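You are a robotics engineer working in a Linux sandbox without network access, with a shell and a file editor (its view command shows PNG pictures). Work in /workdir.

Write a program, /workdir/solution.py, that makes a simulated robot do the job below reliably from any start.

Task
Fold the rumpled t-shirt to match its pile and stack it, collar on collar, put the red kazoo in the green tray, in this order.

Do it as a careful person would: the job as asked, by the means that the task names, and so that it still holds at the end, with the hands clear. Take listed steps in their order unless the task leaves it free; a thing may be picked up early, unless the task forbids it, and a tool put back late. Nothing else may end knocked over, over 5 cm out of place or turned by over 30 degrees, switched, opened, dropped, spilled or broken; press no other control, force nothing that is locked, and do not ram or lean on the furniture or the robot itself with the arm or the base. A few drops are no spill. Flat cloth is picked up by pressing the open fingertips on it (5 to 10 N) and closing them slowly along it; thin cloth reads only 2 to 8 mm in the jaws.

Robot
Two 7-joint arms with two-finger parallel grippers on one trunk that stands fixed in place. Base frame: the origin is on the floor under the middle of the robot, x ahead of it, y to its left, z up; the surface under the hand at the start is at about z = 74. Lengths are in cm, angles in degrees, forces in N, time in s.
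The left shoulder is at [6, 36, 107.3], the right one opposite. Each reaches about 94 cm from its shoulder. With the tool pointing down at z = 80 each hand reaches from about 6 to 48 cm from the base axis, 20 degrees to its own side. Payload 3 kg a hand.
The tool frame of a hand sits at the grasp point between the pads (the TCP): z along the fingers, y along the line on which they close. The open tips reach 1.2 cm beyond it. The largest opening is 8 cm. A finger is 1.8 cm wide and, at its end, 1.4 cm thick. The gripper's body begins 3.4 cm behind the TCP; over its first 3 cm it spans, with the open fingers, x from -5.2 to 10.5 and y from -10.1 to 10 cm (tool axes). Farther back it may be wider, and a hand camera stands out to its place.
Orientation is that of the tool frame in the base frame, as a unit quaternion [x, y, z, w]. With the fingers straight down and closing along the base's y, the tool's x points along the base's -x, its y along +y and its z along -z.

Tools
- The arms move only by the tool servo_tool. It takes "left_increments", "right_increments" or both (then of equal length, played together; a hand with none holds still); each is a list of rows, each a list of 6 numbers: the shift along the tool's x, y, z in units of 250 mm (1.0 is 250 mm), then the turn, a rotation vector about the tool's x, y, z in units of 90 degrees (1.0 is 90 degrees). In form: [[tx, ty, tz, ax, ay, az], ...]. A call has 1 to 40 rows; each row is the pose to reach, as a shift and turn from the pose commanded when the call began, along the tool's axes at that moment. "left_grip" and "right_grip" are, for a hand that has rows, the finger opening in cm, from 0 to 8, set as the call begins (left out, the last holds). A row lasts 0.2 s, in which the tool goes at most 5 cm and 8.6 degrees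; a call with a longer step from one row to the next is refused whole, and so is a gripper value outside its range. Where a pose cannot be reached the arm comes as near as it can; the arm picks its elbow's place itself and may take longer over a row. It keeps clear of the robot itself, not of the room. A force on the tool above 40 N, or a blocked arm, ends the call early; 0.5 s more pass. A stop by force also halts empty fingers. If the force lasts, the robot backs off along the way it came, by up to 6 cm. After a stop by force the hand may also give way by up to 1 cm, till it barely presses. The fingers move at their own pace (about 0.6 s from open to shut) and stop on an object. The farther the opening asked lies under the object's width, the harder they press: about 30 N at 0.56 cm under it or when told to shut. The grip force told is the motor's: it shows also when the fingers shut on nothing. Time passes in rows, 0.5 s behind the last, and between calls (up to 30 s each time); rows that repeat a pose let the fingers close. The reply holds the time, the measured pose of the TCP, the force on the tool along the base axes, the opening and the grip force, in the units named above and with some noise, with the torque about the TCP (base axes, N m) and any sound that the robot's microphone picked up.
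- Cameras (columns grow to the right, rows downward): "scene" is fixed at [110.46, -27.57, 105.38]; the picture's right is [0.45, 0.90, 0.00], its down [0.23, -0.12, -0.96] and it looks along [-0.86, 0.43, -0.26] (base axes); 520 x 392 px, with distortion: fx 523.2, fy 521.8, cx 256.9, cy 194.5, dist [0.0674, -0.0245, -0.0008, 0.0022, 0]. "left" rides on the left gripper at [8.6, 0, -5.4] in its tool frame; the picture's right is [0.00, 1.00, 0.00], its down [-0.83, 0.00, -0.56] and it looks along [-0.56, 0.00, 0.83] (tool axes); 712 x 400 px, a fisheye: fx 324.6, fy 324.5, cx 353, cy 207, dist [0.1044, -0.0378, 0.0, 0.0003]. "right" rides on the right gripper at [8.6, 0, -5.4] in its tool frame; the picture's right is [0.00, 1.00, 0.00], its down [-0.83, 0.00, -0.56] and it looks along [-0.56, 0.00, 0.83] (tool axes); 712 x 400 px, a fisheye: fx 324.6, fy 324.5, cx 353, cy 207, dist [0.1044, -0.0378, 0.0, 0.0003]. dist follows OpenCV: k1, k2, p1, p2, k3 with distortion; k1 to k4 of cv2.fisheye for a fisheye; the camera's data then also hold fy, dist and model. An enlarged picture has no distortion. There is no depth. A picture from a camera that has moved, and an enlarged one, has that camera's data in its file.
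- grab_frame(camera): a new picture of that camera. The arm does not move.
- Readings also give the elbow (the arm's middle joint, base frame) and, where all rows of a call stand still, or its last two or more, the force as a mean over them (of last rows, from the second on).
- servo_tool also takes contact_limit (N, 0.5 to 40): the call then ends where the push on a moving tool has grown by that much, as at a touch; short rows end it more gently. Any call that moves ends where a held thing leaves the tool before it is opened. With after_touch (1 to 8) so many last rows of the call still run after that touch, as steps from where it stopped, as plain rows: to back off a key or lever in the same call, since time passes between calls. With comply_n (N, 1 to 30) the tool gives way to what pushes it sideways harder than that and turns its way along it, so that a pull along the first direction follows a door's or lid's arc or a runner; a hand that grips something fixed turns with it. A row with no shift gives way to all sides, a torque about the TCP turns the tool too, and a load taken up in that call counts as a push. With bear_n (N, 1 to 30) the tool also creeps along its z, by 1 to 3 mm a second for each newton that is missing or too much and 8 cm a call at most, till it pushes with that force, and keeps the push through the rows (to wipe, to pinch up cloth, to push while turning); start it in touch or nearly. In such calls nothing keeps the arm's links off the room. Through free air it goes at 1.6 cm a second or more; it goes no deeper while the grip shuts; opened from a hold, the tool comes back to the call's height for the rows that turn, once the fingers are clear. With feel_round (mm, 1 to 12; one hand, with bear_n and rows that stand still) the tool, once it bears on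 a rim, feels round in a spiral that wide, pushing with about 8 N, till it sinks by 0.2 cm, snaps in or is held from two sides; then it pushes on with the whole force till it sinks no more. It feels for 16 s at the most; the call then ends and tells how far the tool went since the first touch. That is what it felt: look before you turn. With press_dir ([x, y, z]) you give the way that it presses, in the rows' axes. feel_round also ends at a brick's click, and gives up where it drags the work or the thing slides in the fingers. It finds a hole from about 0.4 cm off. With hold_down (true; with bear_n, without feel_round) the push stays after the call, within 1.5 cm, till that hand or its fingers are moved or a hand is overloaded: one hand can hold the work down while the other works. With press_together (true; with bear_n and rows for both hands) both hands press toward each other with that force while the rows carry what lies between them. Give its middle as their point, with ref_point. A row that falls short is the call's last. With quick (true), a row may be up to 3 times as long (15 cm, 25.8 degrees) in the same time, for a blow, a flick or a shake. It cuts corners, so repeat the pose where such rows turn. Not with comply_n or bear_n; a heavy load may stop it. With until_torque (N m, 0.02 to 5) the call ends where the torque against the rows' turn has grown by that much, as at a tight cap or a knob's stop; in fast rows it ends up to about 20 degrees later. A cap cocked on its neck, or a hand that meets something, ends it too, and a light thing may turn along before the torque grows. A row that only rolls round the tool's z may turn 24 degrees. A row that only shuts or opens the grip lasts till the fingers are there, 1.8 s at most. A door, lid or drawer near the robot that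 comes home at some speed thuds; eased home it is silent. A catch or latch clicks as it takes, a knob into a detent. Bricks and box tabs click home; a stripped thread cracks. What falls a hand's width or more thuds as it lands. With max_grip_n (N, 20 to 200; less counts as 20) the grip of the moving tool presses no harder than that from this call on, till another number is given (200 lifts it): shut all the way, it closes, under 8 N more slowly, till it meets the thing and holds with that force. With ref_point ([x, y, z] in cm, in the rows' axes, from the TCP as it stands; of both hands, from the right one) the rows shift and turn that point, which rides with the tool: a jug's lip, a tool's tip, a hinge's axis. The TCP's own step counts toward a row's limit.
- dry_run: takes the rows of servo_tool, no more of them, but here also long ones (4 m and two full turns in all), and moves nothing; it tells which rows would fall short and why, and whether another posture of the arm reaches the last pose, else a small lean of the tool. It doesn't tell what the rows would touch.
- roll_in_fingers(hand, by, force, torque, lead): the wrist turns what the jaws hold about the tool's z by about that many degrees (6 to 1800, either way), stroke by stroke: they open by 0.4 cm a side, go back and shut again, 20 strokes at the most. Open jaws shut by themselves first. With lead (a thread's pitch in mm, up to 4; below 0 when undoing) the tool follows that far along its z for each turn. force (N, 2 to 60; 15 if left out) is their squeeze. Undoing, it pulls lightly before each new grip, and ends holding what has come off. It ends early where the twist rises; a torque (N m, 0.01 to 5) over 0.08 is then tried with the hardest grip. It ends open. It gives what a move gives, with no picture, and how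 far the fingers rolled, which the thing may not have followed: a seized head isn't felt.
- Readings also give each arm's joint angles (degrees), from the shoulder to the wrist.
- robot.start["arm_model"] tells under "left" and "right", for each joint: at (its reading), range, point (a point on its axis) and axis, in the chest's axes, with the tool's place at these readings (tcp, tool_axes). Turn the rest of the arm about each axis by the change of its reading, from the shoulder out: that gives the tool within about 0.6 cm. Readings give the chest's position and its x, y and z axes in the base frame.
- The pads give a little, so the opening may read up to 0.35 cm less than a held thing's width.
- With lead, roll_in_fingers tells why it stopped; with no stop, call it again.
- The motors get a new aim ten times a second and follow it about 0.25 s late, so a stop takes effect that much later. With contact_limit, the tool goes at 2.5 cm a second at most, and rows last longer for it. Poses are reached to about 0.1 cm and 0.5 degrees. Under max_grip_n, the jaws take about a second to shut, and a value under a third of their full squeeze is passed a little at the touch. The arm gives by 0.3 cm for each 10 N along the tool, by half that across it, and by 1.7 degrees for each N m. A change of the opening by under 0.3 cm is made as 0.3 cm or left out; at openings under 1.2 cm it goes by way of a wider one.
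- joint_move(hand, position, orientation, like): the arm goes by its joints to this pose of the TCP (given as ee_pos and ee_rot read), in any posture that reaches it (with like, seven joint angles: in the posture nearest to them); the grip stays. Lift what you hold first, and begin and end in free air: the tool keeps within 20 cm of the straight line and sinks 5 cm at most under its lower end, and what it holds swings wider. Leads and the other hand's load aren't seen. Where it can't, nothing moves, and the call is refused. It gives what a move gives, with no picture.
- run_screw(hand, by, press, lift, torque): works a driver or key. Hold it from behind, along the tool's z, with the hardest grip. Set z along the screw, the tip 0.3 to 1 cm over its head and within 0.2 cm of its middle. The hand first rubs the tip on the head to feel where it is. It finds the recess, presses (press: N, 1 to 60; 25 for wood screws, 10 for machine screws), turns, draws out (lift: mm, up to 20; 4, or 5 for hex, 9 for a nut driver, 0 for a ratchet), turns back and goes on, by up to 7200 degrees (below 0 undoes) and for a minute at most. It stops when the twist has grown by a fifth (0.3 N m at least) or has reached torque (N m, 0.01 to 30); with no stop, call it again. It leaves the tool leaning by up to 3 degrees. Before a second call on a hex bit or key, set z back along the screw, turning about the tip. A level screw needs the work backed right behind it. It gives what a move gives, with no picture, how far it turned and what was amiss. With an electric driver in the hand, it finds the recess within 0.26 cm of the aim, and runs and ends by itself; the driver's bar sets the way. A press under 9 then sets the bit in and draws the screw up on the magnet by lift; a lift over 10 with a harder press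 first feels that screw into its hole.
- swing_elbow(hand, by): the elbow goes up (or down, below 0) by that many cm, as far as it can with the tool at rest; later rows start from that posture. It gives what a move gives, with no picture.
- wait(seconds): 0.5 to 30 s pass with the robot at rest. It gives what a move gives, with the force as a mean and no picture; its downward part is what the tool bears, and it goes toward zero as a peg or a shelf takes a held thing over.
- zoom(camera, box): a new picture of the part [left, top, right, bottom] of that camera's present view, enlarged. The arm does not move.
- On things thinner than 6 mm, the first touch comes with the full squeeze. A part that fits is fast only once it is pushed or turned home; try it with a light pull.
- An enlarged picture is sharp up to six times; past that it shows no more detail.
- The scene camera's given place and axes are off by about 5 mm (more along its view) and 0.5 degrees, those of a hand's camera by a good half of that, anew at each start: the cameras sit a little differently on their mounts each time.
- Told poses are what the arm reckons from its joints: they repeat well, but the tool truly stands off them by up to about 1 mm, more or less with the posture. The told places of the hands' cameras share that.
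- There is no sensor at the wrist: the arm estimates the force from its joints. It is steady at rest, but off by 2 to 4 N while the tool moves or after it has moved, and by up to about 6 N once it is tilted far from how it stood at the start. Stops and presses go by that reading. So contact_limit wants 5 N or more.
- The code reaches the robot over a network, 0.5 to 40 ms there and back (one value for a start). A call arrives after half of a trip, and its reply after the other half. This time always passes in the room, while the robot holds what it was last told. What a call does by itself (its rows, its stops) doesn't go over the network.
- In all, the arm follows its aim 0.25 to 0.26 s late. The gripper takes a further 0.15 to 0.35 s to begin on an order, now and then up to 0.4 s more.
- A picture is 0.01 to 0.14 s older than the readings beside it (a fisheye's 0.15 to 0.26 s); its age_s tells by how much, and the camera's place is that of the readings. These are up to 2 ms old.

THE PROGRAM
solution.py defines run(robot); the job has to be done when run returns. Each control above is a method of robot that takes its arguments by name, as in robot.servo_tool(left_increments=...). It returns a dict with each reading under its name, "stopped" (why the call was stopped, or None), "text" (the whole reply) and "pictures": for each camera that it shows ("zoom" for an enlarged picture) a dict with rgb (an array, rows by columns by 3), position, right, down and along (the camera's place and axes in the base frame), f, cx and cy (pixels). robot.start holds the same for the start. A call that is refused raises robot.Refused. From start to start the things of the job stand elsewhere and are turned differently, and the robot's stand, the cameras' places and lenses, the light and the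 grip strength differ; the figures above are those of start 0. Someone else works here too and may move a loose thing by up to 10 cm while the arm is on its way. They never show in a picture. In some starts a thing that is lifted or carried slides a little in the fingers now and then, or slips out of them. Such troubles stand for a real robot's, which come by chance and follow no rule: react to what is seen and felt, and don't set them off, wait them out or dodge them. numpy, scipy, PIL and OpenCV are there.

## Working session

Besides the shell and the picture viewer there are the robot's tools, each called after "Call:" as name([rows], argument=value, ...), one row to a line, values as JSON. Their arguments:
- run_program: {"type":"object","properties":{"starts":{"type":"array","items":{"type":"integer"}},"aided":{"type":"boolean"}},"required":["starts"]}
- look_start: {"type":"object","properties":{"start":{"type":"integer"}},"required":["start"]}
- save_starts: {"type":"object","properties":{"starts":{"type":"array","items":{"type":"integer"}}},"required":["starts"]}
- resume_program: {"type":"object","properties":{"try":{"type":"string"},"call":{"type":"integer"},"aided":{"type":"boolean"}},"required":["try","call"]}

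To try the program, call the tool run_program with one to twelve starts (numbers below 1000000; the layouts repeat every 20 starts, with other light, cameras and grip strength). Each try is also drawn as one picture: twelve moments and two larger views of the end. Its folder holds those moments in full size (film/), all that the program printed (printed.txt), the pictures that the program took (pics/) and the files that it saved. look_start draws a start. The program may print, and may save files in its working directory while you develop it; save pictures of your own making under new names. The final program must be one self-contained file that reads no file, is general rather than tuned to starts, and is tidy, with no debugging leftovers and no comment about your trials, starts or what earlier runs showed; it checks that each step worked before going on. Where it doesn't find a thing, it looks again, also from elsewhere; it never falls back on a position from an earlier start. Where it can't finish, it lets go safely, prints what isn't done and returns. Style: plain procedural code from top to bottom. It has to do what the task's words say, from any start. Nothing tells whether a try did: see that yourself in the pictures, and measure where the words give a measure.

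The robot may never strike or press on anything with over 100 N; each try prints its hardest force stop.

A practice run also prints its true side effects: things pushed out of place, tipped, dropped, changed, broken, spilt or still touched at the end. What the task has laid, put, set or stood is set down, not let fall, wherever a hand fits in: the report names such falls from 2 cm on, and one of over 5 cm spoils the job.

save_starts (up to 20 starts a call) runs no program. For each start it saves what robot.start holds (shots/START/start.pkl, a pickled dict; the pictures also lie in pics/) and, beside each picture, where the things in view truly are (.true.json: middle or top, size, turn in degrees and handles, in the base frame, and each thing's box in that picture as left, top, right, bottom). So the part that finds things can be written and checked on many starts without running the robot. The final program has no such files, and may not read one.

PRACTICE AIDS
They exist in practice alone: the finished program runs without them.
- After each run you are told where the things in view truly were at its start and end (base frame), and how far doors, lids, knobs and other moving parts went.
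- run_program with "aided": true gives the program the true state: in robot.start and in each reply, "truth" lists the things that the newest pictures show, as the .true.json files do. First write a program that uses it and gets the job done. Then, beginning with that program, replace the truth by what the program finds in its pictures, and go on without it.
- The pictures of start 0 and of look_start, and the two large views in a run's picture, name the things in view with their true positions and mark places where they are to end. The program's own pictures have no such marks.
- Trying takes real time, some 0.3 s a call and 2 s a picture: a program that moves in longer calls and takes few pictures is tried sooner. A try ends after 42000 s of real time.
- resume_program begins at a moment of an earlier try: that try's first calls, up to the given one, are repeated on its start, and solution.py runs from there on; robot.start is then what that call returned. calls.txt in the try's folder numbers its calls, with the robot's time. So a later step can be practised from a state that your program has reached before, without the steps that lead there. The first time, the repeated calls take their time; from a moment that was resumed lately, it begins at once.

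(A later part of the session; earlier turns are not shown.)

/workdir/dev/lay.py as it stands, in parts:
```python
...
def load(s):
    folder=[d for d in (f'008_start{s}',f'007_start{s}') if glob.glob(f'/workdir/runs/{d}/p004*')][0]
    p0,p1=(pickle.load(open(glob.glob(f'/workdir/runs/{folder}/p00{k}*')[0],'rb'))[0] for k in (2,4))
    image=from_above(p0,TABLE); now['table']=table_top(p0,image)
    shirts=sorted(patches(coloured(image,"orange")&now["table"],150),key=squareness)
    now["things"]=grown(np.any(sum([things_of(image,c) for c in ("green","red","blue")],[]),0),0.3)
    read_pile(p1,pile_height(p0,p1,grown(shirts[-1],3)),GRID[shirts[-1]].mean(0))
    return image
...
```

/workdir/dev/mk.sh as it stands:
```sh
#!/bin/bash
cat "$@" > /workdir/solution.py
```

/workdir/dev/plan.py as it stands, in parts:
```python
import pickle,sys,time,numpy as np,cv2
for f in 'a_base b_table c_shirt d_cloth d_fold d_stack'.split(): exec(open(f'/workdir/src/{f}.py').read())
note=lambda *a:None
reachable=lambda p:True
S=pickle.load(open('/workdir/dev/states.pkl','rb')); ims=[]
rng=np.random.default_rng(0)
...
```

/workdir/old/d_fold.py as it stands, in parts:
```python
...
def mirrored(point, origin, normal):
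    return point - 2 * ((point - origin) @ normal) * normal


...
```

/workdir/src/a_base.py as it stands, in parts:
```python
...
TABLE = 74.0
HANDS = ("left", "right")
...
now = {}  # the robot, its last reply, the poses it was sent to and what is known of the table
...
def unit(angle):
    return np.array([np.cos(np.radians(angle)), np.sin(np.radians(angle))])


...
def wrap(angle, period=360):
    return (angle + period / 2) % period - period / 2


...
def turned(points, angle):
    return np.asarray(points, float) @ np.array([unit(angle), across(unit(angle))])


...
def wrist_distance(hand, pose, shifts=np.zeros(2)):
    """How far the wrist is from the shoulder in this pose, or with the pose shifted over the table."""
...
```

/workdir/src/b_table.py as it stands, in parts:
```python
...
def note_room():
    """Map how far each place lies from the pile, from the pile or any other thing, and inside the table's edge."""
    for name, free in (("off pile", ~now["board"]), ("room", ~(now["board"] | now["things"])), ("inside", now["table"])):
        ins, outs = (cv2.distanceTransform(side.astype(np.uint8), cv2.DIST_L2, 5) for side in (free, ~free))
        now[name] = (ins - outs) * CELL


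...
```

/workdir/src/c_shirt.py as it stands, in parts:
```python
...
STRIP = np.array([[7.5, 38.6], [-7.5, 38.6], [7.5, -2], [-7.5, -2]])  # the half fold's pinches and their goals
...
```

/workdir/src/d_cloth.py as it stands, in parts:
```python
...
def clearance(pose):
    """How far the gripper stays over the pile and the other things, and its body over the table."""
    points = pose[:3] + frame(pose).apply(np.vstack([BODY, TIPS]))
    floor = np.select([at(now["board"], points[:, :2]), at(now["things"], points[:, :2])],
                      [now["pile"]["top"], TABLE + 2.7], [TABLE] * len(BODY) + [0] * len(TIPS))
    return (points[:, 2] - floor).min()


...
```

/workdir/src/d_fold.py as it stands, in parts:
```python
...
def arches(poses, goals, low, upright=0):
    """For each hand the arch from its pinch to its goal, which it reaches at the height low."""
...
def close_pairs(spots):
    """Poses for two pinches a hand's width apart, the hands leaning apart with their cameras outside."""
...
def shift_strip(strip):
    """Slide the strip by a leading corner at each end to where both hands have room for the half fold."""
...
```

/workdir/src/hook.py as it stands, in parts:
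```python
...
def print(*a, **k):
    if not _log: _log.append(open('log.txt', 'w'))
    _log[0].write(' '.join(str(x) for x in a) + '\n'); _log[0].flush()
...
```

```bash
cd /workdir; sed -n '/^def half_fold_cost/,/^def fold_in_half/p' src/d_fold.py; cat > dev/why.py <<'E'
import pickle,sys,numpy as np,cv2
for f in 'a_base b_table c_shirt d_cloth d_fold d_stack'.split(): exec(open(f'/workdir/src/{f}.py').read())
S=pickle.load(open('/workdir/dev/states.pkl','rb'))
for s in (3,6,13,19,7,9):
  for ang,h0 in ((-78,[50,12]),(100,[58,-22])):
    now.update(S[s]); note_room(); msgs=[]; note=lambda *a:msgs.append(a)
    choose=lambda o,w:None; put_down=lambda:0
    shift_strip(dict(hem=np.array(h0,float),angle=ang,long=42)); _,hem,a2,_e=msgs[0]; up=unit(a2)
    sh=list(hem+turned(STRIP[:2,::-1]+[0.6,0],a2)); crease=hem+(42-now['pile']['long']-0.4)*up; out=[]
    for poses in list(close_pairs(sh))[:2]:
        skew=wrap(poses['left'][3]+90-a2,180); g=turned([3,-3.3*unit(skew)[1]],a2)
        P=arches(poses,{h:mirrored(p[:2],crease,up)+g for h,p in poses.items()},TABLE+3.4)
        out.append([(h[0],[round(clearance(p),1) for p in (poses[h],P[h][-1],P[h][-1]-[*(5*up),0,0,0,0])],[round(wrist_distance(h,p)) for p in (poses[h],P[h][-1],P[h][-1]-[*(5*up),0,0,0,0])]) for h in HANDS])
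    print(s,hem.round(),a2,str(out).replace('np.float64',''))
E
python3 dev/why.py
```

```text
def half_fold_cost(spots):
    """A cost for each origin of how badly the hands fit at the half fold's pinches and goals."""
    costs = []
    for poses in islice(close_pairs(spots[:2]), 2):
        costs.append(0.004 * wrap(poses["left"][3] + 90) ** 2)
        for (hand, pose), over in product(poses.items(), (0, 1)):
            pose = pose + over * np.array([*(spots[2] - spots[0]), 2, 0, 0, 0])
            points = pose[:3] + frame(pose).apply(np.vstack([BODY[::2], TIPS[::3]]))
            for name, top in (("off pile", now["pile"]["top"]), ("room", TABLE + 2.9)):
                costs[-1] += 0.5 * crowding(everywhere(points[points[:, 2] < top, :2], 0), 2.5, name)
            distance = wrist_distance(hand, pose, ORIGINS)
            costs[-1] += np.maximum(distance - REACH + 1.5 - 2 * over, 0) ** 2 + np.maximum(NEAREST + 4 - distance, 0) ** 2
    return np.min(costs, 0)


def apart(poses):
    return {hand: pose_at(hand, pose[:2] + [0, 13 * SIDE[hand]], TABLE + 22, pose[3], pose[4:])
            for hand, pose in poses.items()}


def half_fold_ways(strip, low):
    """The pinches at the shoulders and their ways to so low over the hem for which the hands have room."""
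    up = unit(strip["angle"])
    crease = strip["hem"] + (strip["long"] - now["pile"]["long"] - 0.4) * up
    for poses in close_pairs(strip["shoulders"]):
        # The fingers gather the cloth along the line on which they close.
        skew = wrap(poses["left"][3] + 90 - strip["angle"], 180)
        gathered = turned([3, -3.3 * unit(skew)[1]], strip["angle"])
        paths = arches(poses, {hand: mirrored(pose[:2], crease, up) + gathered for hand, pose in poses.items()}, TABLE + low)
        if all(clearance(pose) > 0.1 and wrist_distance(hand, pose) < REACH + 2.5 for hand, path in paths.items()
               for pose in (poses[hand], path[-1], path[-1] - [*(5 * up), 0, 0, 0, 0])):
            note("   pair", np.round(poses["left"]), np.round(poses["right"]), low, "gathered", turned(gathered, -strip["angle"]).round(1))
            yield poses, paths


def plan_half_fold(strip, lows):
    for poses, paths in (way for low in lows for way in islice(half_fold_ways(strip, low), 4)):
        if reachable({hand: [pose] + approach(hand, poses[hand])[::3] + paths[hand]
                      for hand, pose in apart(poses).items()}):
            return poses, paths
    return None


def shift_strip(strip):
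    """Slide the strip by a leading corner at each end to where both hands have room for the half fold."""
    long, left = strip["long"], np.sign(unit(strip["angle"])[1])
    ends = dict(zip(HANDS, np.array([[long - 4.5, 0], [2, 0]])[::int(left)]))

    def cost(angle):
        moves = everywhere(list(ends.values()), angle) - strip["hem"] - turned(list(ends.values()), strip["angle"])
        return (lying_cost(everywhere(lattice(0, long, 19), angle)) + strain(ends.items(), angle)
                + half_fold_cost(turned(STRIP[:, ::-1], angle)) + 0.1 * length(moves).sum(1))

    _, hem, angle = best_place(90 * left + np.arange(-64, 1, 8), cost)
    turn = wrap(angle - strip["angle"])
    for end in ends.values():
        shift = hem + turned(end, angle) - strip["hem"] - turned(end, strip["angle"])
        end[1] = np.interp(end[0], [0, long], [6.2, 7.6]) * np.sign(shift @ across(unit(strip["angle"] + turn / 2)))
        while at(now["room"], strip["hem"] + turned(end, strip["angle"])) < 4 and abs(end[0] - long / 2) > 11:
            end[0] -= np.sign(end[0] - long / 2)
    note("  shift to", hem, angle, ends)

    def way(poses):
        return {hand: [pose_at(hand, strip["hem"] + part * (hem - strip["hem"])
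                               + turned(ends[hand], strip["angle"] + part * turn), TABLE + 2.6,
                               pose[3] + part * turn, turned(pose[4:], part * turn)) for part in (0.25, 0.5, 0.75, 1)]
                for hand, pose in poses.items()}

    poses = choose({hand: pinch_poses(hand, strip["hem"] + turned(end, strip["angle"]), strip["angle"] + 90, turn)
                    for hand, end in ends.items()}, way)
    if poses and pinch(poses, 3) and move(way(poses), 2.5):
        let_go({hand: 2 * np.sign(end[0] - long / 2) * unit(angle) for hand, end in ends.items()})
        now["shirt"] = hem + long / 2 * unit(angle)
        return angle
    put_down()
    return strip["angle"]


def fold_in_half(toward):
3 [74.  7.] -154.0 [[('l', [(1.4), (3.5), (3.5)], [38, 57, 61]), ('r', [(-3.1), (3.5), (3.5)], [32, 67, 72])], [('l', [(1.4), (3.5), (3.5)], [38, 56, 60]), ('r', [(-3.1), (3.5), (3.5)], [33, 68, 73])]]
3 [ 37. -14.] 26.0 [[('l', [(1.4), (3.5), (3.5)], [59, 39, 38]), ('r', [(1.4), (-1.0), (3.5)], [67, 32, 27])], [('l', [(1.4), (3.5), (3.5)], [58, 39, 38]), ('r', [(1.4), (-1.0), (3.5)], [68, 33, 28])]]
6 [74.  6.] -154.0 [[('l', [(1.4), (3.5), (3.5)], [39, 58, 62]), ('r', [(1.4), (3.5), (3.5)], [32, 67, 72])], [('l', [(1.4), (3.5), (3.5)], [39, 57, 61]), ('r', [(1.4), (3.4), (3.4)], [33, 68, 73])]]
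6 [ 37. -12.] 26.0 [[('l', [(1.4), (3.5), (3.5)], [58, 37, 37]), ('r', [(1.4), (3.5), (3.5)], [68, 31, 27])], [('l', [(1.4), (3.5), (3.5)], [58, 38, 37]), ('r', [(1.4), (3.5), (3.5)], [69, 32, 28])]]
13 [74. -1.] -146.0 [[('l', [(1.4), (3.5), (3.5)], [49, 60, 63]), ('r', [(1.4), (3.5), (3.5)], [33, 66, 71])], [('l', [(1.4), (3.5), (3.5)], [49, 61, 63]), ('r', [(1.4), (3.5), (3.5)], [33, 66, 71])]]
13 [ 39. -16.] 26.0 [[('l', [(1.4), (3.5), (3.5)], [61, 42, 41]), ('r', [(1.4), (3.5), (3.5)], [68, 32, 27])], [('l', [(1.4), (3.5), (3.5)], [60, 42, 41]), ('r', [(1.4), (3.5), (3.5)], [69, 33, 28])]]
19 [71.  5.] -138.0 [[('l', [(1.4), (0.8), (0.8)], [48, 55, 57]), ('r', [(1.4), (3.5), (3.5)], [36, 67, 72])], [('l', [(1.4), (0.8), (3.5)], [49, 56, 58]), ('r', [(1.4), (3.5), (3.5)], [34, 66, 71])]]
19 [ 39. -16.] 26.0 [[('l', [(1.4), (3.5), (3.5)], [61, 42, 41]), ('r', [(1.4), (3.5), (3.5)], [68, 32, 27])], [('l', [(1.4), (3.5), (3.5)], [60, 42, 41]), ('r', [(1.4), (3.5), (3.5)], [69, 33, 29])]]
7 [70.  3.] -146.0 [[('l', [(1.4), (3.5), (3.5)], [44, 55, 58]), ('r', [(1.4), (3.5), (3.5)], [30, 63, 68])], [('l', [(1.4), (3.5), (3.5)], [44, 55, 58]), ('r', [(1.4), (3.5), (3.5)], [30, 63, 68])]]
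7 [ 37. -18.] 34.0 [[('l', [(1.1), (3.5), (3.5)], [55, 41, 41]), ('r', [(1.4), (3.5), (3.5)], [66, 31, 27])], [('l', [(1.1), (3.5), (3.5)], [56, 41, 41]), ('r', [(1.4), (3.5), (3.5)], [66, 31, 26])]]
9 [67. 10.] -154.0 [[('l', [(1.4), (3.5), (3.5)], [32, 50, 54]), ('r', [(1.4), (3.5), (3.5)], [28, 61, 66])], [('l', [(1.4), (3.5), (3.5)], [32, 49, 52]), ('r', [(1.4), (3.5), (3.5)], [28, 62, 67])]]
9 [33. -5.] 26.0 [[('l', [(1.4), (0.8), (3.5)], [53, 30, 29]), ('r', [(1.4), (3.5), (3.5)], [67, 32, 27])], [('l', [(1.4), (0.8), (3.5)], [52, 30, 29]), ('r', [(1.4), (3.5), (3.5)], [68, 33, 28])]]
```

```bash
cd /workdir && wc -l src/*.py && cat src/mk.sh && cat src/a_base.py
```

```text
  315 src/a_base.py
  126 src/b_table.py
  174 src/c_shirt.py
  363 src/d_cloth.py
  196 src/d_fold.py
  174 src/d_stack.py
   94 src/e_kazoo.py
   33 src/f_run.py
   49 src/hook.py
   33 src/probe.py
  113 src/x0.py
  115 src/x1.py
   50 src/x2.py
    9 src/xr.py
 1844 total
#!/bin/bash
# mk.sh dev : with the log hook; mk.sh : the final file
cd /workdir/src; F="a_base.py b_table.py c_shirt.py d_cloth.py d_fold.py d_stack.py e_kazoo.py f_run.py"
if [ "$1" = dev ]; then cat $F $2 hook.py > ../solution.py; else cat $F | grep -v -E '^\s*note\(|# dev$' > ../solution.py; fi
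"""Fold the rumpled t-shirt, stack it on its pile, then put the red kazoo in the green tray.

Lengths are in cm and angles in degrees, in the base frame. A hand's pose is
[x, y, z, yaw, lean_x, lean_y]: with yaw 0 the fingers close along y, and the lean
is the level direction in which they point, as long as their angle from the vertical.
"""
from contextlib import suppress
from itertools import islice, product

import cv2
import numpy as np
from scipy.interpolate import interp1d
from scipy.ndimage import gaussian_filter1d
from scipy.spatial import cKDTree
from scipy.spatial.transform import Rotation

TABLE = 74.0
HANDS = ("left", "right")
SIDE = {"left": 1, "right": -1}
SHOULDER = {"left": np.array([6, 36, 107.3]), "right": np.array([6, -36, 107.3])}
DOWN = Rotation.from_quat([0, 1, 0, 0])
NEAREST, REACH = 23.0, 68.0  # from the shoulder to the wrist

# Maps of the table have x down the rows and y along the columns.
CELL = 0.2
CORNER = np.array([12.0, -104.0])
GRID = np.stack(np.meshgrid(np.arange(450), np.arange(820), indexing="ij"), -1) * CELL + CORNER

now = {}  # the robot, its last reply, the poses it was sent to and what is known of the table


class Failed(Exception):
    """A step cannot be finished."""


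# ---------------------------------------------------------------- geometry

def unit(angle):
    return np.array([np.cos(np.radians(angle)), np.sin(np.radians(angle))])


def heading(vector):
    return np.degrees(np.arctan2(vector[1], vector[0]))


def wrap(angle, period=360):
    return (angle + period / 2) % period - period / 2


def length(vector):
    return np.linalg.norm(vector, axis=-1)


def across(vector):
    return np.array([-vector[1], vector[0]])


def turned(points, angle):
    return np.asarray(points, float) @ np.array([unit(angle), across(unit(angle))])


def frame(pose):
    lean = Rotation.from_rotvec([pose[5], -pose[4], 0], degrees=True)
    return lean * Rotation.from_euler("z", pose[3], degrees=True) * DOWN


def rectangle(middle, angle, long, wide):
    return middle + turned(np.array([[1, 1], [1, -1], [-1, -1], [-1, 1]]) * [long / 2, wide / 2], angle)


def lattice(first, last, wide):
    """Points at most 5 cm apart over a band that runs along x."""
    return np.array(list(product(np.linspace(first, last, int((last - first) / 5) + 2),
                                 np.linspace(-wide / 2, wide / 2, int(wide / 5) + 2))))


def mirrored(point, origin, normal):
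    return point - 2 * ((point - origin) @ normal) * normal


def wrist_distance(hand, pose, shifts=np.zeros(2)):
    """How far the wrist is from the shoulder in this pose, or with the pose shifted over the table."""
    angle = np.radians(length(pose[4:]))
    fingers = np.append(np.radians(pose[4:]) * np.sinc(angle / np.pi), -np.cos(angle))
    arm = pose[:3] + shifts @ np.eye(2, 3) - 20.7 * fingers - SHOULDER[hand]
    along = arm @ fingers
    return np.hypot(along, np.sqrt(np.maximum(length(arm) ** 2 - along ** 2, 0)) - 8.8)


def in_reach(hand, pose, farthest=REACH):
    """The pose, leaning away from the shoulder or toward it as much as it takes to get there."""
    pose = np.array(pose, float)
    outward = unit(heading(pose[:3] - SHOULDER[hand]))
    while wrist_distance(hand, pose) > farthest and pose[4:] @ outward < 45:
        pose[4:] += outward
    while wrist_distance(hand, pose) < NEAREST and pose[4:] @ outward > -45:
        pose[4:] -= outward
    return pose


def pose_at(hand, place, z, yaw, lean=(0, 0)):
    return in_reach(hand, [*place, z, yaw, *lean])


def middle_yaw(hand, place):
    """The yaw in the middle of the wrist's range, which goes 164 degrees either way."""
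    return heading(place - SHOULDER[hand][:2]) - 45 * SIDE[hand]


def easy_yaw(hand, place, yaw, period=180):
    """Of the yaws that close the fingers alike, the one nearest to the middle of the wrist's range."""
    return middle_yaw(hand, place) + wrap(yaw - middle_yaw(hand, place), period)


# ---------------------------------------------------------------- moving

def measured(hand, near_yaw):
    rotation = Rotation.from_quat(now["reply"][hand + "_ee_rot"])
    fingers = rotation.apply([0, 0, 1])
    lean = unit(heading(fingers)) * np.degrees(np.arccos(np.clip(-fingers[2], -1, 1)))
    spin = frame([0, 0, 0, near_yaw, *lean]).inv() * rotation
    yaw = near_yaw - spin.as_rotvec(degrees=True)[2]
    return np.concatenate([now["reply"][hand + "_ee_pos"], [yaw], lean])


def gap(hand):
    return now["reply"][hand + "_finger_gap"]


def increments(paths):
    """The rows for the robot that take each hand from where it is through its poses."""
    orders = {}
    for hand, poses in paths.items():
        back = frame(now[hand]).inv()
        orders[hand + "_increments"] = [
            [*back.apply(pose[:3] - now[hand][:3]) / 25, *(back * frame(pose)).as_rotvec(degrees=True) / 90]
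            for pose in poses]
    return orders


def reachable(paths):
    return "short" not in now["robot"].dry_run(**increments(paths))["text"]


def rows_along(paths, steps):
    """The hands' poses, row by row, on the straight ways between their way points."""
    rows = [np.array([now[hand] for hand in paths])]
    for goals, step in zip(zip(*paths.values()), steps):
        line = np.linspace(rows[-1], goals, 13)
        line[1:] = [[in_reach(hand, pose, REACH + 2) for hand, pose in zip(paths, poses)] for poses in line[1:]]
        legs = np.diff(line, axis=0)
        effort = np.maximum(length(legs[..., :3]) / step, length(legs[..., 3:]) / (20 if step > 5 else 7.6))
        total = np.append(0, np.cumsum(effort.max(1) + 1e-6))
        count = max(1, int(np.ceil(total[-1] - 0.01)))
        rows += list(interp1d(total, line, axis=0)(np.linspace(0, total[-1], count + 1)[1:]))
    return np.array(rows[1:])


def move(paths, steps, grip=None, pressing=False, **options):
    """Take each hand through its way points, at so many cm a row; tell whether they got there."""
    steps = np.broadcast_to(steps, len(next(iter(paths.values()))))
    rows = rows_along(paths, steps)
    if max(steps) > 5:
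        options["quick"] = True
    if grip is not None:
        options.update({hand + "_grip": grip for hand in paths})
    while len(rows):
        part = rows[:40]
        now["reply"] = now["robot"].servo_tool(**increments(dict(zip(paths, part.swapaxes(0, 1)))), **options)
        errors = np.array([[measured(hand, pose[3]) - pose for hand, pose in zip(paths, row)] for row in part])
        misses = np.maximum(length(errors[..., :3]), length(errors[..., 3:]) / 3.5)
        last = np.flatnonzero(misses.max(1) <= max(misses.max(1).min(), 1.5))[-1]
        for hand, pose, error, miss in zip(paths, part[last], errors[last], misses[last]):
            exact = last == len(part) - 1 and not now["reply"]["stopped"] and miss < (1.0 if pressing else 0.35)
            now[hand] = pose if exact else pose + error
        if now["reply"]["stopped"] or misses[last].max() > 1.5:
            return False
        rows = rows_along({hand: rows[last + 1:, index] for index, hand in enumerate(paths)},
                          [9 if max(steps) > 5 else 4.9] * len(rows))
    return True


def raised(hand, by):
    return now[hand] + [0, 0, by, 0, 0, 0]


def rest_pose(hand):
    return pose_at(hand, [40, 38 * SIDE[hand]], 108, -30 * SIDE[hand])


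def way_to(hand, goal):
    """Way points that go up and away from the trunk first, and rest at the goal."""
    return [np.maximum(now[hand], [38, -np.inf, TABLE + 16, *now[hand][3:]])] + [goal] * 3


def travel(goals, grip=8):
    """Take empty hands to their goals; by their joints where the way is barred or the arm has become twisted."""
    if not move({hand: way_to(hand, goal) for hand, goal in goals.items()}, 9, grip=grip):
        for hand, goal in goals.items():
            move({hand: way_to(hand, goal)}, 9)
    for hand, goal in goals.items():
        short = length(now[hand] - goal) > 4 and now[hand][2] > TABLE + 12
        twisted = abs(now["reply"][hand + "_joint angles"][2]) > 50 and now[hand][2] > TABLE + 25
        if short or twisted:
            with suppress(now["robot"].Refused):
                now["reply"] = now["robot"].joint_move(
                    hand=hand, position=goal[:3].tolist(), orientation=frame(goal).as_quat().tolist(),
                    like=list(now["robot"].start[hand + "_joint angles"]))
                now[hand] = measured(hand, goal[3])
        if length(now[hand][:3] - goal[:3]) > 20:
            raise Failed(f"the {hand} arm is blocked")


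# ---------------------------------------------------------------- seeing

def project(picture, points):
    offset = np.asarray(points, np.float32) - np.float32(picture["position"])
    x, y, z = (offset @ np.float32(picture[axis]) for axis in ("right", "down", "along"))
    if picture.get("model") == "fisheye":
        radius = np.hypot(x, y) + 1e-6
        angle = np.arctan2(radius, z)
        scale = angle * np.polyval([*picture["dist"][::-1], 1], angle ** 2) / radius
        scale = np.where(angle < 1.2, scale, 1e4)
    else:
        scale = 1 / np.maximum(z, 1e-3)
    return np.stack([picture["f"] * x * scale + picture["cx"],
                     picture.get("fy", picture["f"]) * y * scale + picture["cy"]], -1).astype(np.float32)


def from_above(picture, z, grid=GRID):
    """The picture as a map of the level plane at z, with the grey table's colour as 1."""
    pixels = picture["rgb"][::4, ::4].reshape(-1, 3).astype(np.float32)
    grey = pixels[(pixels.min(1) > 0.62 * pixels.max(1)) & (pixels.max(1) > 45)]
    white = np.median(grey, 0) if len(grey) else np.float32([110] * 3)
    image = cv2.GaussianBlur(picture["rgb"].astype(np.float32), (0, 0), 0.6) / white
    spots = project(picture, np.dstack([grid, np.full(grid.shape[:2], z)]))
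    return cv2.remap(image, spots, None, cv2.INTER_LINEAR)


def coloured(image, name):
    red, green, blue = np.moveaxis(image, -1, 0)
    warm = (green - blue) / np.maximum(red - blue, 1e-3)  # 0 is red, 1 is yellow
    if name == "orange":
        return (red > 0.2) & (warm > 0.26) & (green < 0.69 * red) & (blue < 0.42 * red)
    if name == "red":
        return (red > 0.3) & (abs(warm) < 0.24) & (np.maximum(green, blue) < 0.68 * red)
    if name == "green":
        return (green > 0.15) & (np.maximum(red, blue) < 0.85 * green)
    if name == "blue":
        return (blue > 0.25) & (np.maximum(red, green) < 0.76 * blue)
    return (image.min(-1) > 0.75 * image.max(-1)) & (image.min(-1) > 0.4)


def grown(mask, by):
    """The mask widened by so many cm, or narrowed if that is negative."""
    if by < 0:
        return ~grown(~mask, -by)
    return cv2.distanceTransform((~mask).astype(np.uint8), cv2.DIST_L2, 5) * CELL <= by


def patches(mask, least):
    """The mask's patches of at least so many square cm, largest first and with their holes filled."""
    contours = cv2.findContours(mask.astype(np.uint8), cv2.RETR_EXTERNAL, cv2.CHAIN_APPROX_NONE)[0]
    contours = [contour for contour in contours if cv2.contourArea(contour) * CELL ** 2 >= least]
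    contours.sort(key=cv2.contourArea, reverse=True)
    return [cv2.drawContours(np.zeros(mask.shape, np.uint8), [contour], -1, 1, -1) > 0 for contour in contours]


def polygon(points):
    cells = np.round((np.asarray(points) - CORNER)[:, ::-1] / CELL).astype(np.int32)
    return cv2.fillPoly(np.zeros(GRID.shape[:2], np.uint8), [cells], 1) > 0


def hull(points):
    return cv2.convexHull(np.float32(points))[:, 0]


def at(image, points):
    cells = np.round((np.asarray(points) - CORNER) / CELL).astype(int)
    cells = np.clip(cells, 0, np.array(image.shape[:2]) - 1)
    return image[cells[..., 0], cells[..., 1]]


def box(mask):
    """Middle, length, width and long direction of the smallest rectangle round a patch."""
    middle, (first, second), angle = cv2.minAreaRect(np.float32(GRID[mask]))
    return np.array(middle), max(first, second), min(first, second), angle + 90 * (second > first)


def view_pose(hand, place, height, yaw=0, lean=28):
    """Where the hand holds its camera so high over a place, or as little aslant as its reach allows."""
    for slant in range(0, 41, 2):
        pose = np.concatenate([[0, 0, 0, yaw], (slant - lean) * unit(yaw)])
        up, back = height * unit(slant)
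        pose[:3] = np.append(place - back * unit(yaw), TABLE + up) - frame(pose).apply([8.6, 0, -5.4])
        if wrist_distance(hand, pose) < REACH:
            break
    return pose


def snap(hand, region=None):
    """A picture from this hand's camera, enlarged to the given points if there are any."""
    if region is None:
        return now["robot"].grab_frame(camera=hand)["pictures"][hand]
    pose, lens = now[hand], now["robot"].start["pictures"][hand]
    axes = frame(pose).apply([[8.6, 0, -5.4], [0, 1, 0], [-0.83, 0, -0.56], [-0.56, 0, 0.83]])
    camera = dict(lens, position=pose[:3] + axes[0], right=axes[1], down=axes[2], along=axes[3])
    spots = project(camera, np.column_stack([region, np.full(len(region), TABLE)]))
    limits = np.clip([spots.min(0), spots.max(0)], 0, lens["rgb"].shape[1::-1])
    return now["robot"].zoom(camera=hand, box=[int(value) for value in limits.ravel()])["pictures"]["zoom"]


def look(hand, place, height, yaw=0):
    travel({hand: view_pose(hand, place, height, yaw)})
    return snap(hand)
```

```bash
cd /workdir && cat src/b_table.py
```

```text
# ---------------------------------------------------------------- the table

def table_top(picture, image):
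    """The rectangle round the grey top, leaving out the part of the picture that shows the fingers."""
    spots = (project(picture, np.dstack([GRID, np.full(GRID.shape[:2], TABLE)]))
             - [picture["cx"], picture["cy"]]) / picture["f"]
    fingers = (spots[..., 1] > 0.22) & (abs(spots[..., 0]) > 0.27)
    grey = patches(grown(coloured(image, "grey") & ~fingers, -1.0), 500)
    if not grey:
        return np.zeros_like(fingers)
    return grown(polygon(cv2.boxPoints(cv2.minAreaRect(np.float32(GRID[grey[0]])))), 0.6)


def things_of(image, colour):
    """The patches that may be the green tray or a kazoo, joined across small gaps such as a kazoo's cap."""
    mask = coloured(image, colour) & grown(now["table"], -1.0)
    for shirt in patches(grown(coloured(image, "orange") & now["table"], 0.4), 60):
        mask &= ~grown(shirt, 0.4)
    solid = grown(grown(mask, -0.25), 0.45) & mask
    found = patches(grown(grown(solid, 2.5), -2.45) | solid, 6)
    if colour == "green":
        return [polygon(hull(GRID[patch])) for patch in found if box(patch)[2] > 6]
    return [patch for patch in found if 6 < box(patch)[1] < 16 and box(patch)[2] < 6]


def squareness(mask):
    _, long, wide, _ = box(mask)
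    return mask.sum() * CELL ** 2 / (long * wide)


def white_label(picture, z, region):
    """Where the white middle of the print lies on the plane at z, or None."""
    image = from_above(picture, z)
    dark = grown(grown((image[..., 0] < 0.6 * np.median(image[region, 0])) & region, 0.4), -0.4)
    for disc in patches(dark, 14):
        label = grown(polygon(hull(GRID[disc])), -0.8) & (image[..., 2] > 0.55)
        if label.sum() * CELL ** 2 > 0.8:
            return GRID[label].mean(0)
    return None


def read_print(picture, z, region):
    """The print's middle and the direction from its lettering up to the collar, or None."""
    label = white_label(picture, z, region)
    if label is None:
        return None
    text = np.array([[x, y] for x in np.arange(-6.7, -4.6, 0.25) for y in np.arange(-4.5, 4.6, 0.25)])
    angles = np.arange(-180, 180)
    shade = from_above(picture, z, label + np.array([turned(text, angle) for angle in angles]))[..., 0].mean(1)
    return label, angles[gaussian_filter1d(shade, 4, mode="wrap").argmin()]


def survey():
    """Find the table, the pile, the rumpled shirt and the things to keep clear of."""
    for place in ([47, -15], [54, -34], [47, 4], [60, -20]):
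        travel({"left": rest_pose("left"), "right": view_pose("right", place, 62, lean=22)})
        picture = snap("right")
        image = from_above(picture, TABLE)
        now["table"] = table_top(picture, image)
        shirts = sorted(patches(coloured(image, "orange") & now["table"], 150), key=squareness)
        things = [things_of(image, colour) for colour in ("green", "red", "blue")]
        if len(shirts) >= 2 and things[0] and things[1]:
            now["things"] = grown(np.any(sum(things, []), 0), 0.3)
            return picture, shirts
    raise Failed("the shirt, its pile, the kazoo and the tray were not all found")


def pile_height(first, second, region):
    """The height at which two pictures agree on the place of the top shirt's print, or None."""
    spots = [white_label(picture, TABLE, region) for picture in (first, second)]
    if spots[0] is None or spots[1] is None:
        return None
    slopes = [(spot - picture["position"][:2]) / (picture["position"][2] - TABLE)
              for spot, picture in zip(spots, (first, second))]
    change = slopes[0] - slopes[1]
    return TABLE + (spots[0] - spots[1]) @ change / (change @ change)


def note_room():
    """Map how far each place lies from the pile, from the pile or any other thing, and inside the table's edge."""
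    for name, free in (("off pile", ~now["board"]), ("room", ~(now["board"] | now["things"])), ("inside", now["table"])):
        ins, outs = (cv2.distanceTransform(side.astype(np.uint8), cv2.DIST_L2, 5) for side in (free, ~free))
        now[name] = (ins - outs) * CELL


def note_things(picture):
    """Keep clear of the tray and the kazoos also where they have been moved to."""
    image = from_above(picture, TABLE + 1)
    for colour in ("green", "red", "blue"):
        for patch in things_of(image, colour)[:1]:
            if (patch & ~grown(now["things"], 1.5)).sum() * CELL ** 2 > 4:
                now["things"] |= patch
                note("  MOVED", colour, GRID[patch].mean(0))
                note_room()


def read_pile(picture, top, near):
    """Note the top shirt's place, size and collar direction; tell whether it was seen."""
    mask = coloured(from_above(picture, top - 1), "orange") & now["table"]
    found = [patch for patch in patches(grown(grown(mask, -2), 2.1) & mask, 250) if squareness(patch) > 0.85]
    if not found:
        return False
    patch = min(found, key=lambda patch: length(GRID[patch].mean(0) - near))
    middle, long, wide, angle = box(patch)
    printed = read_print(picture, top, patch)
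    if printed is None or length(middle - near) > 14:
        return False
    angle = printed[1] + wrap(angle - printed[1], 90)
    now["pile"] = {"middle": middle, "angle": angle, "long": long, "wide": wide, "top": top, "label": printed[0]}
    now["board"] = polygon(rectangle(middle, angle, long + 3, wide + 3))
    note_room()
    return True


def find_pile(overview, shirts):
    """Measure the pile, which is the squarest of the orange patches unless a closer look shows otherwise."""
    for shift, height, index in (([0, 0], 38, -1), ([0, 12], 44, -1), ([0, 0], 38, 0), ([-3, -4], 34, -1)):
        near = GRID[shirts[index]].mean(0)
        picture = look("right", near + shift, height)
        top = pile_height(overview, picture, grown(shirts[index], 3))
        if top is not None and TABLE + 3 < top < TABLE + 12 and read_pile(picture, top, near):
            now["shirt"] = GRID[shirts[-1 - index]].mean(0)
            return
    raise Failed("the pile could not be measured")
```

```bash
cd /workdir && cat src/c_shirt.py
```

```text
# ---------------------------------------------------------------- the shirt in a picture

# Half of the flat shirt: across from its middle, and up from its hem.
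HEM, CUFF, COLLAR, PRINT = np.array([[14.6, 0], [24.3, 30.2], [0, 41.5], [0, 29.7]])
EDGE = [[0, 0], HEM, [14.8, 23.8], [18.6, 22.4], CUFF, [13.7, 37.6], [6.3, 41.5], [3.5, 40.6], [0, 40.3]]
SEAMS = [[[0, 1.1], [14, 1.1]], [[17.9, 23.2], [23.2, 30.5]],
         [[14.6, 24.2], [12.6, 27.5], [11.9, 31.5], [12.4, 35], [13.4, 37.2]],
         [[6, 40.3], [3.3, 39], [0, 38.6]]]
STRIP = np.array([[7.5, 38.6], [-7.5, 38.6], [7.5, -2], [-7.5, -2]])  # the half fold's pinches and their goals
OUTLINE = np.vstack([EDGE, np.array(EDGE)[-2:0:-1] * [-1, 1]])


def samples(lines):
    """Points 1.5 cm apart along lines on both halves of the shirt, and the normals there."""
    points, normals = [], []
    for line in lines:
        for start, end in zip(np.array(line[:-1], float), np.array(line[1:], float)):
            count = max(1, round(length(end - start) / 1.5))
            points += [start + (end - start) * (k + 0.5) / count for k in range(count)]
            normals += [-across(end - start) / length(end - start)] * count
    return [np.vstack([half, np.array(half) * [-1, 1]]) for half in (points, normals)]


def contour_of(mask):
    """The points round a patch and the outward normals there."""
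    contour = max(cv2.findContours(mask.astype(np.uint8), cv2.RETR_EXTERNAL, cv2.CHAIN_APPROX_NONE)[0], key=len)
    points = contour[:, 0, ::-1] * CELL + CORNER
    tangents = gaussian_filter1d(points, 4, axis=0, order=1, mode="wrap")
    normals = tangents[:, ::-1] * [1, -1] / np.maximum(length(tangents), 1e-6)[:, None]
    if (normals * (points - points.mean(0))).sum() < 0:
        normals = -normals
    return points, normals


def dark_lines(picture, mask, z):
    """Points on the thin dark lines of stitching and creases, and the normals there."""
    low, high = GRID[mask].min(0), GRID[mask].max(0)
    grid = np.stack(np.meshgrid(*(np.arange(a, b, 0.1) for a, b in zip(low, high)), indexing="ij"), -1)
    image = from_above(picture, z, grid)
    shade = cv2.GaussianBlur(np.log(image[..., 0] + 0.05), (0, 0), 1.1)
    xx, xy, yy = (cv2.Sobel(shade, -1, columns, 2 - columns) for columns in range(3))
    ridge = (xx + yy) / 2 + np.hypot((xx - yy) / 2, xy)
    cloth = at(grown(mask, -0.5), grid) & (cv2.blur(image[..., 0], (9, 9)) > 0.68 * np.median(image[at(mask, grid), 0]))
    lines = cloth & (ridge > max(0.05, 3.2 * np.percentile(ridge[cloth], 70)))
    angles = np.arctan2(2 * xy[lines], (xx - yy)[lines])[::2] / 2
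    if len(angles) == 0:
        return CORNER[None], np.eye(2)[:1]
    return grid[lines][::2], np.column_stack([np.cos(angles), np.sin(angles)])


def placed(fit, points):
    """Points of the flat shirt, where a fit puts them on the table."""
    return np.asarray(points, float) @ fit[:2] + fit[2]


def doubled(normals):
    """Normals with their angles doubled, so that opposite ones become equal."""
    return np.column_stack([normals[:, 0] ** 2 - normals[:, 1] ** 2, 2 * normals[:, 0] * normals[:, 1]])


def rough_fits(mask, features, label):
    """The few places and turns at which the flat shirt's edges and seams meet the most of what is seen."""
    middle = GRID[mask].mean(0)
    cells = np.stack(np.meshgrid(*[np.arange(-56, 57)] * 2, indexing="ij"), -1) + middle
    near = []
    for (points, normals), period in zip(features, (360, 180)):
        maps = []
        for angle in range(0, 360, 15):
            chosen = points[abs(wrap(heading(normals.T) - angle, period)) < 20]
            empty = np.ones(cells.shape[:2], np.uint8)
            empty[tuple(np.clip(np.round(chosen - middle).astype(int) + 56, 0, 112).T)] = 0
            maps.append(np.exp(-np.minimum(cv2.distanceTransform(empty, cv2.DIST_L2, 3), 9) ** 2 / 3.5))
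        near.append(maps)
    covered = at(mask, cells).astype(np.float32)
    printed = np.zeros_like(covered) if label is None else np.exp(-length(cells - label) ** 2 / 12)
    body = np.array([[u, v] for u in range(-12, 13, 6) for v in range(3, 40, 6)])
    found = []
    for angle in range(0, 360, 6):
        terms = [(covered, point, 0.5) for point in body] + [(printed, PRINT, 20)]
        for maps, (points, normals), weight in zip(near, PATTERN, (1.0, 0.7)):
            bins = np.round((heading(normals.T) + angle) / 15).astype(int) % 24
            terms += [(maps[index], point, weight) for index, point in zip(bins, points)]
        offsets = np.round(turned([term[1] - [0, 22] for term in terms], angle)).astype(int) + 31
        score = sum(weight * image[i:i + 51, j:j + 51] for (image, _, weight), (i, j) in zip(terms, offsets))
        shift = np.array(np.unravel_index(score.argmax(), score.shape)) - 25
        found.append((score.max(), angle, middle + shift - turned([0, 22], angle)))
    fits = []
    for _, angle, origin in sorted(found, key=lambda item: -item[0]):
        if all(abs(wrap(angle - heading(fit[0]))) > 15 for fit in fits) and len(fits) < 4:
            fits.append(np.vstack([turned(np.eye(2), angle), origin]))
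    return fits


def refined(fit, features, pattern):
    """The fit drawn onto the nearest like edges and seams, with a little stretch; and how well each point meets."""
    trees = [cKDTree(np.column_stack([points, 4 * kind(normals)]))
             for (points, normals), kind in zip(features, (np.asarray, lambda n: doubled(n) / 2))]
    for reach in (2.5, 2.5, 2, 2, 1.5, 1.5, 1.2, 1.2):
        rows, goals, meets = [], [], []
        for tree, (points, normals), kind in zip(trees, pattern, (np.asarray, lambda n: doubled(n) / 2)):
            normals = normals @ fit[:2]
            distance, index = tree.query(np.column_stack([placed(fit, points), 4 * kind(normals)]))
            meets.append(np.exp(-(distance / reach) ** 2 / 2))
            weighted = normals * np.sqrt(meets[-1])[:, None]
            rows.append(np.column_stack([points[:, :1] * weighted, points[:, 1:] * weighted, weighted]))
            goals.append((tree.data[index, :2] * weighted).sum(1))
        rigid = turned(np.eye(2), heading(fit[0] - across(fit[1]))).ravel()
        rows += [25 * np.eye(6)[:4], 0.1 * np.eye(6)[4:]]
        goals += [25 * rigid, 0.1 * fit[2]]
        fit = np.linalg.lstsq(np.vstack(rows), np.concatenate(goals), rcond=None)[0].reshape(3, 2)
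    return fit, meets


PATTERN = [samples([EDGE]), samples(SEAMS)]


def read_shirt(picture, mask):
    """Fit the flat shirt to what is seen of it, and tell whether its front is up."""
    z = TABLE + 0.4
    features = [contour_of(mask), dark_lines(picture, mask, z)]
    label = white_label(picture, z, mask)
    best = None
    for fit in rough_fits(mask, features, label):
        fit, meets = refined(fit, features, PATTERN)
        flat = polygon(placed(fit, OUTLINE))
        overlap = (flat & mask).sum() / (flat | mask).sum()
        score = meets[0].sum() + 0.7 * meets[1].sum() + 30 * overlap
        if label is not None:
            score += 20 * np.exp(-length(placed(fit, PRINT) - label) ** 2 / 12)
        if best is None or score > best["score"]:
            best = {"fit": fit, "score": score, "overlap": overlap, "meets": meets}
    image = from_above(picture, z)
    chest = mask & (length(GRID - placed(best["fit"], PRINT - [0, 1.5])) < 7)
    ink = grown(grown(chest & (image[..., 0] < 0.55 * np.median(image[mask, 0])), -0.25), 0.25)
    return dict(best, mask=mask, features=features, front=ink.sum() * CELL ** 2 > 6)


def shirt_mask(picture, near):
    """The orange patch near a place, apart from what the pile covers in this picture."""
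    pile, eye = now["pile"], picture["position"]
    foot = rectangle(pile["middle"], pile["angle"], pile["long"] + 2, pile["wide"] + 2)
    top = eye[:2] + (foot - eye[:2]) * (eye[2] - TABLE) / (eye[2] - pile["top"])
    mask = coloured(from_above(picture, TABLE + 0.4), "orange") & grown(now["table"], 3)
    mask = grown(grown(mask & ~polygon(hull(np.vstack([foot, top]))), -0.3), 0.3)
    found = patches(grown(grown(mask, 0.5), -0.5) | mask, 25)
    if not found:
        return None
    return max(found, key=lambda patch: patch.sum() / (1 + (length(GRID[patch].mean(0) - near) / 20) ** 2))


def see_shirt(size=31, height=62):
    """Look down on the whole shirt with the right hand, with the left one out of the way."""
    best = None
    elsewhere = [[48, -15], [56, -40], [48, 10], [68, -15]]
    for _ in range(5):
        near = np.array(now["shirt"], float)
        travel({"left": rest_pose("left"), "right": view_pose("right", near, height, lean=22)})
        picture = snap("right", rectangle(near, 0, 2 * size, 2 * size))
        mask = shirt_mask(picture, near)
        if mask is None:
            now["shirt"], size, height = (elsewhere or [near]).pop(0), 40, 62
            continue
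        best = picture, mask
        low, high = GRID[mask].min(0), GRID[mask].max(0)
        now["shirt"] = (low + high) / 2
        if (abs(np.array([low, high]) - near) < [min(size, 0.47 * height) - 1, size - 1]).all() or size > 33:
            break
        size, height = max(size + 2, 31), 62
    if best is None:
        raise Failed("the shirt was not found")
    note_things(best[0])
    return best
```

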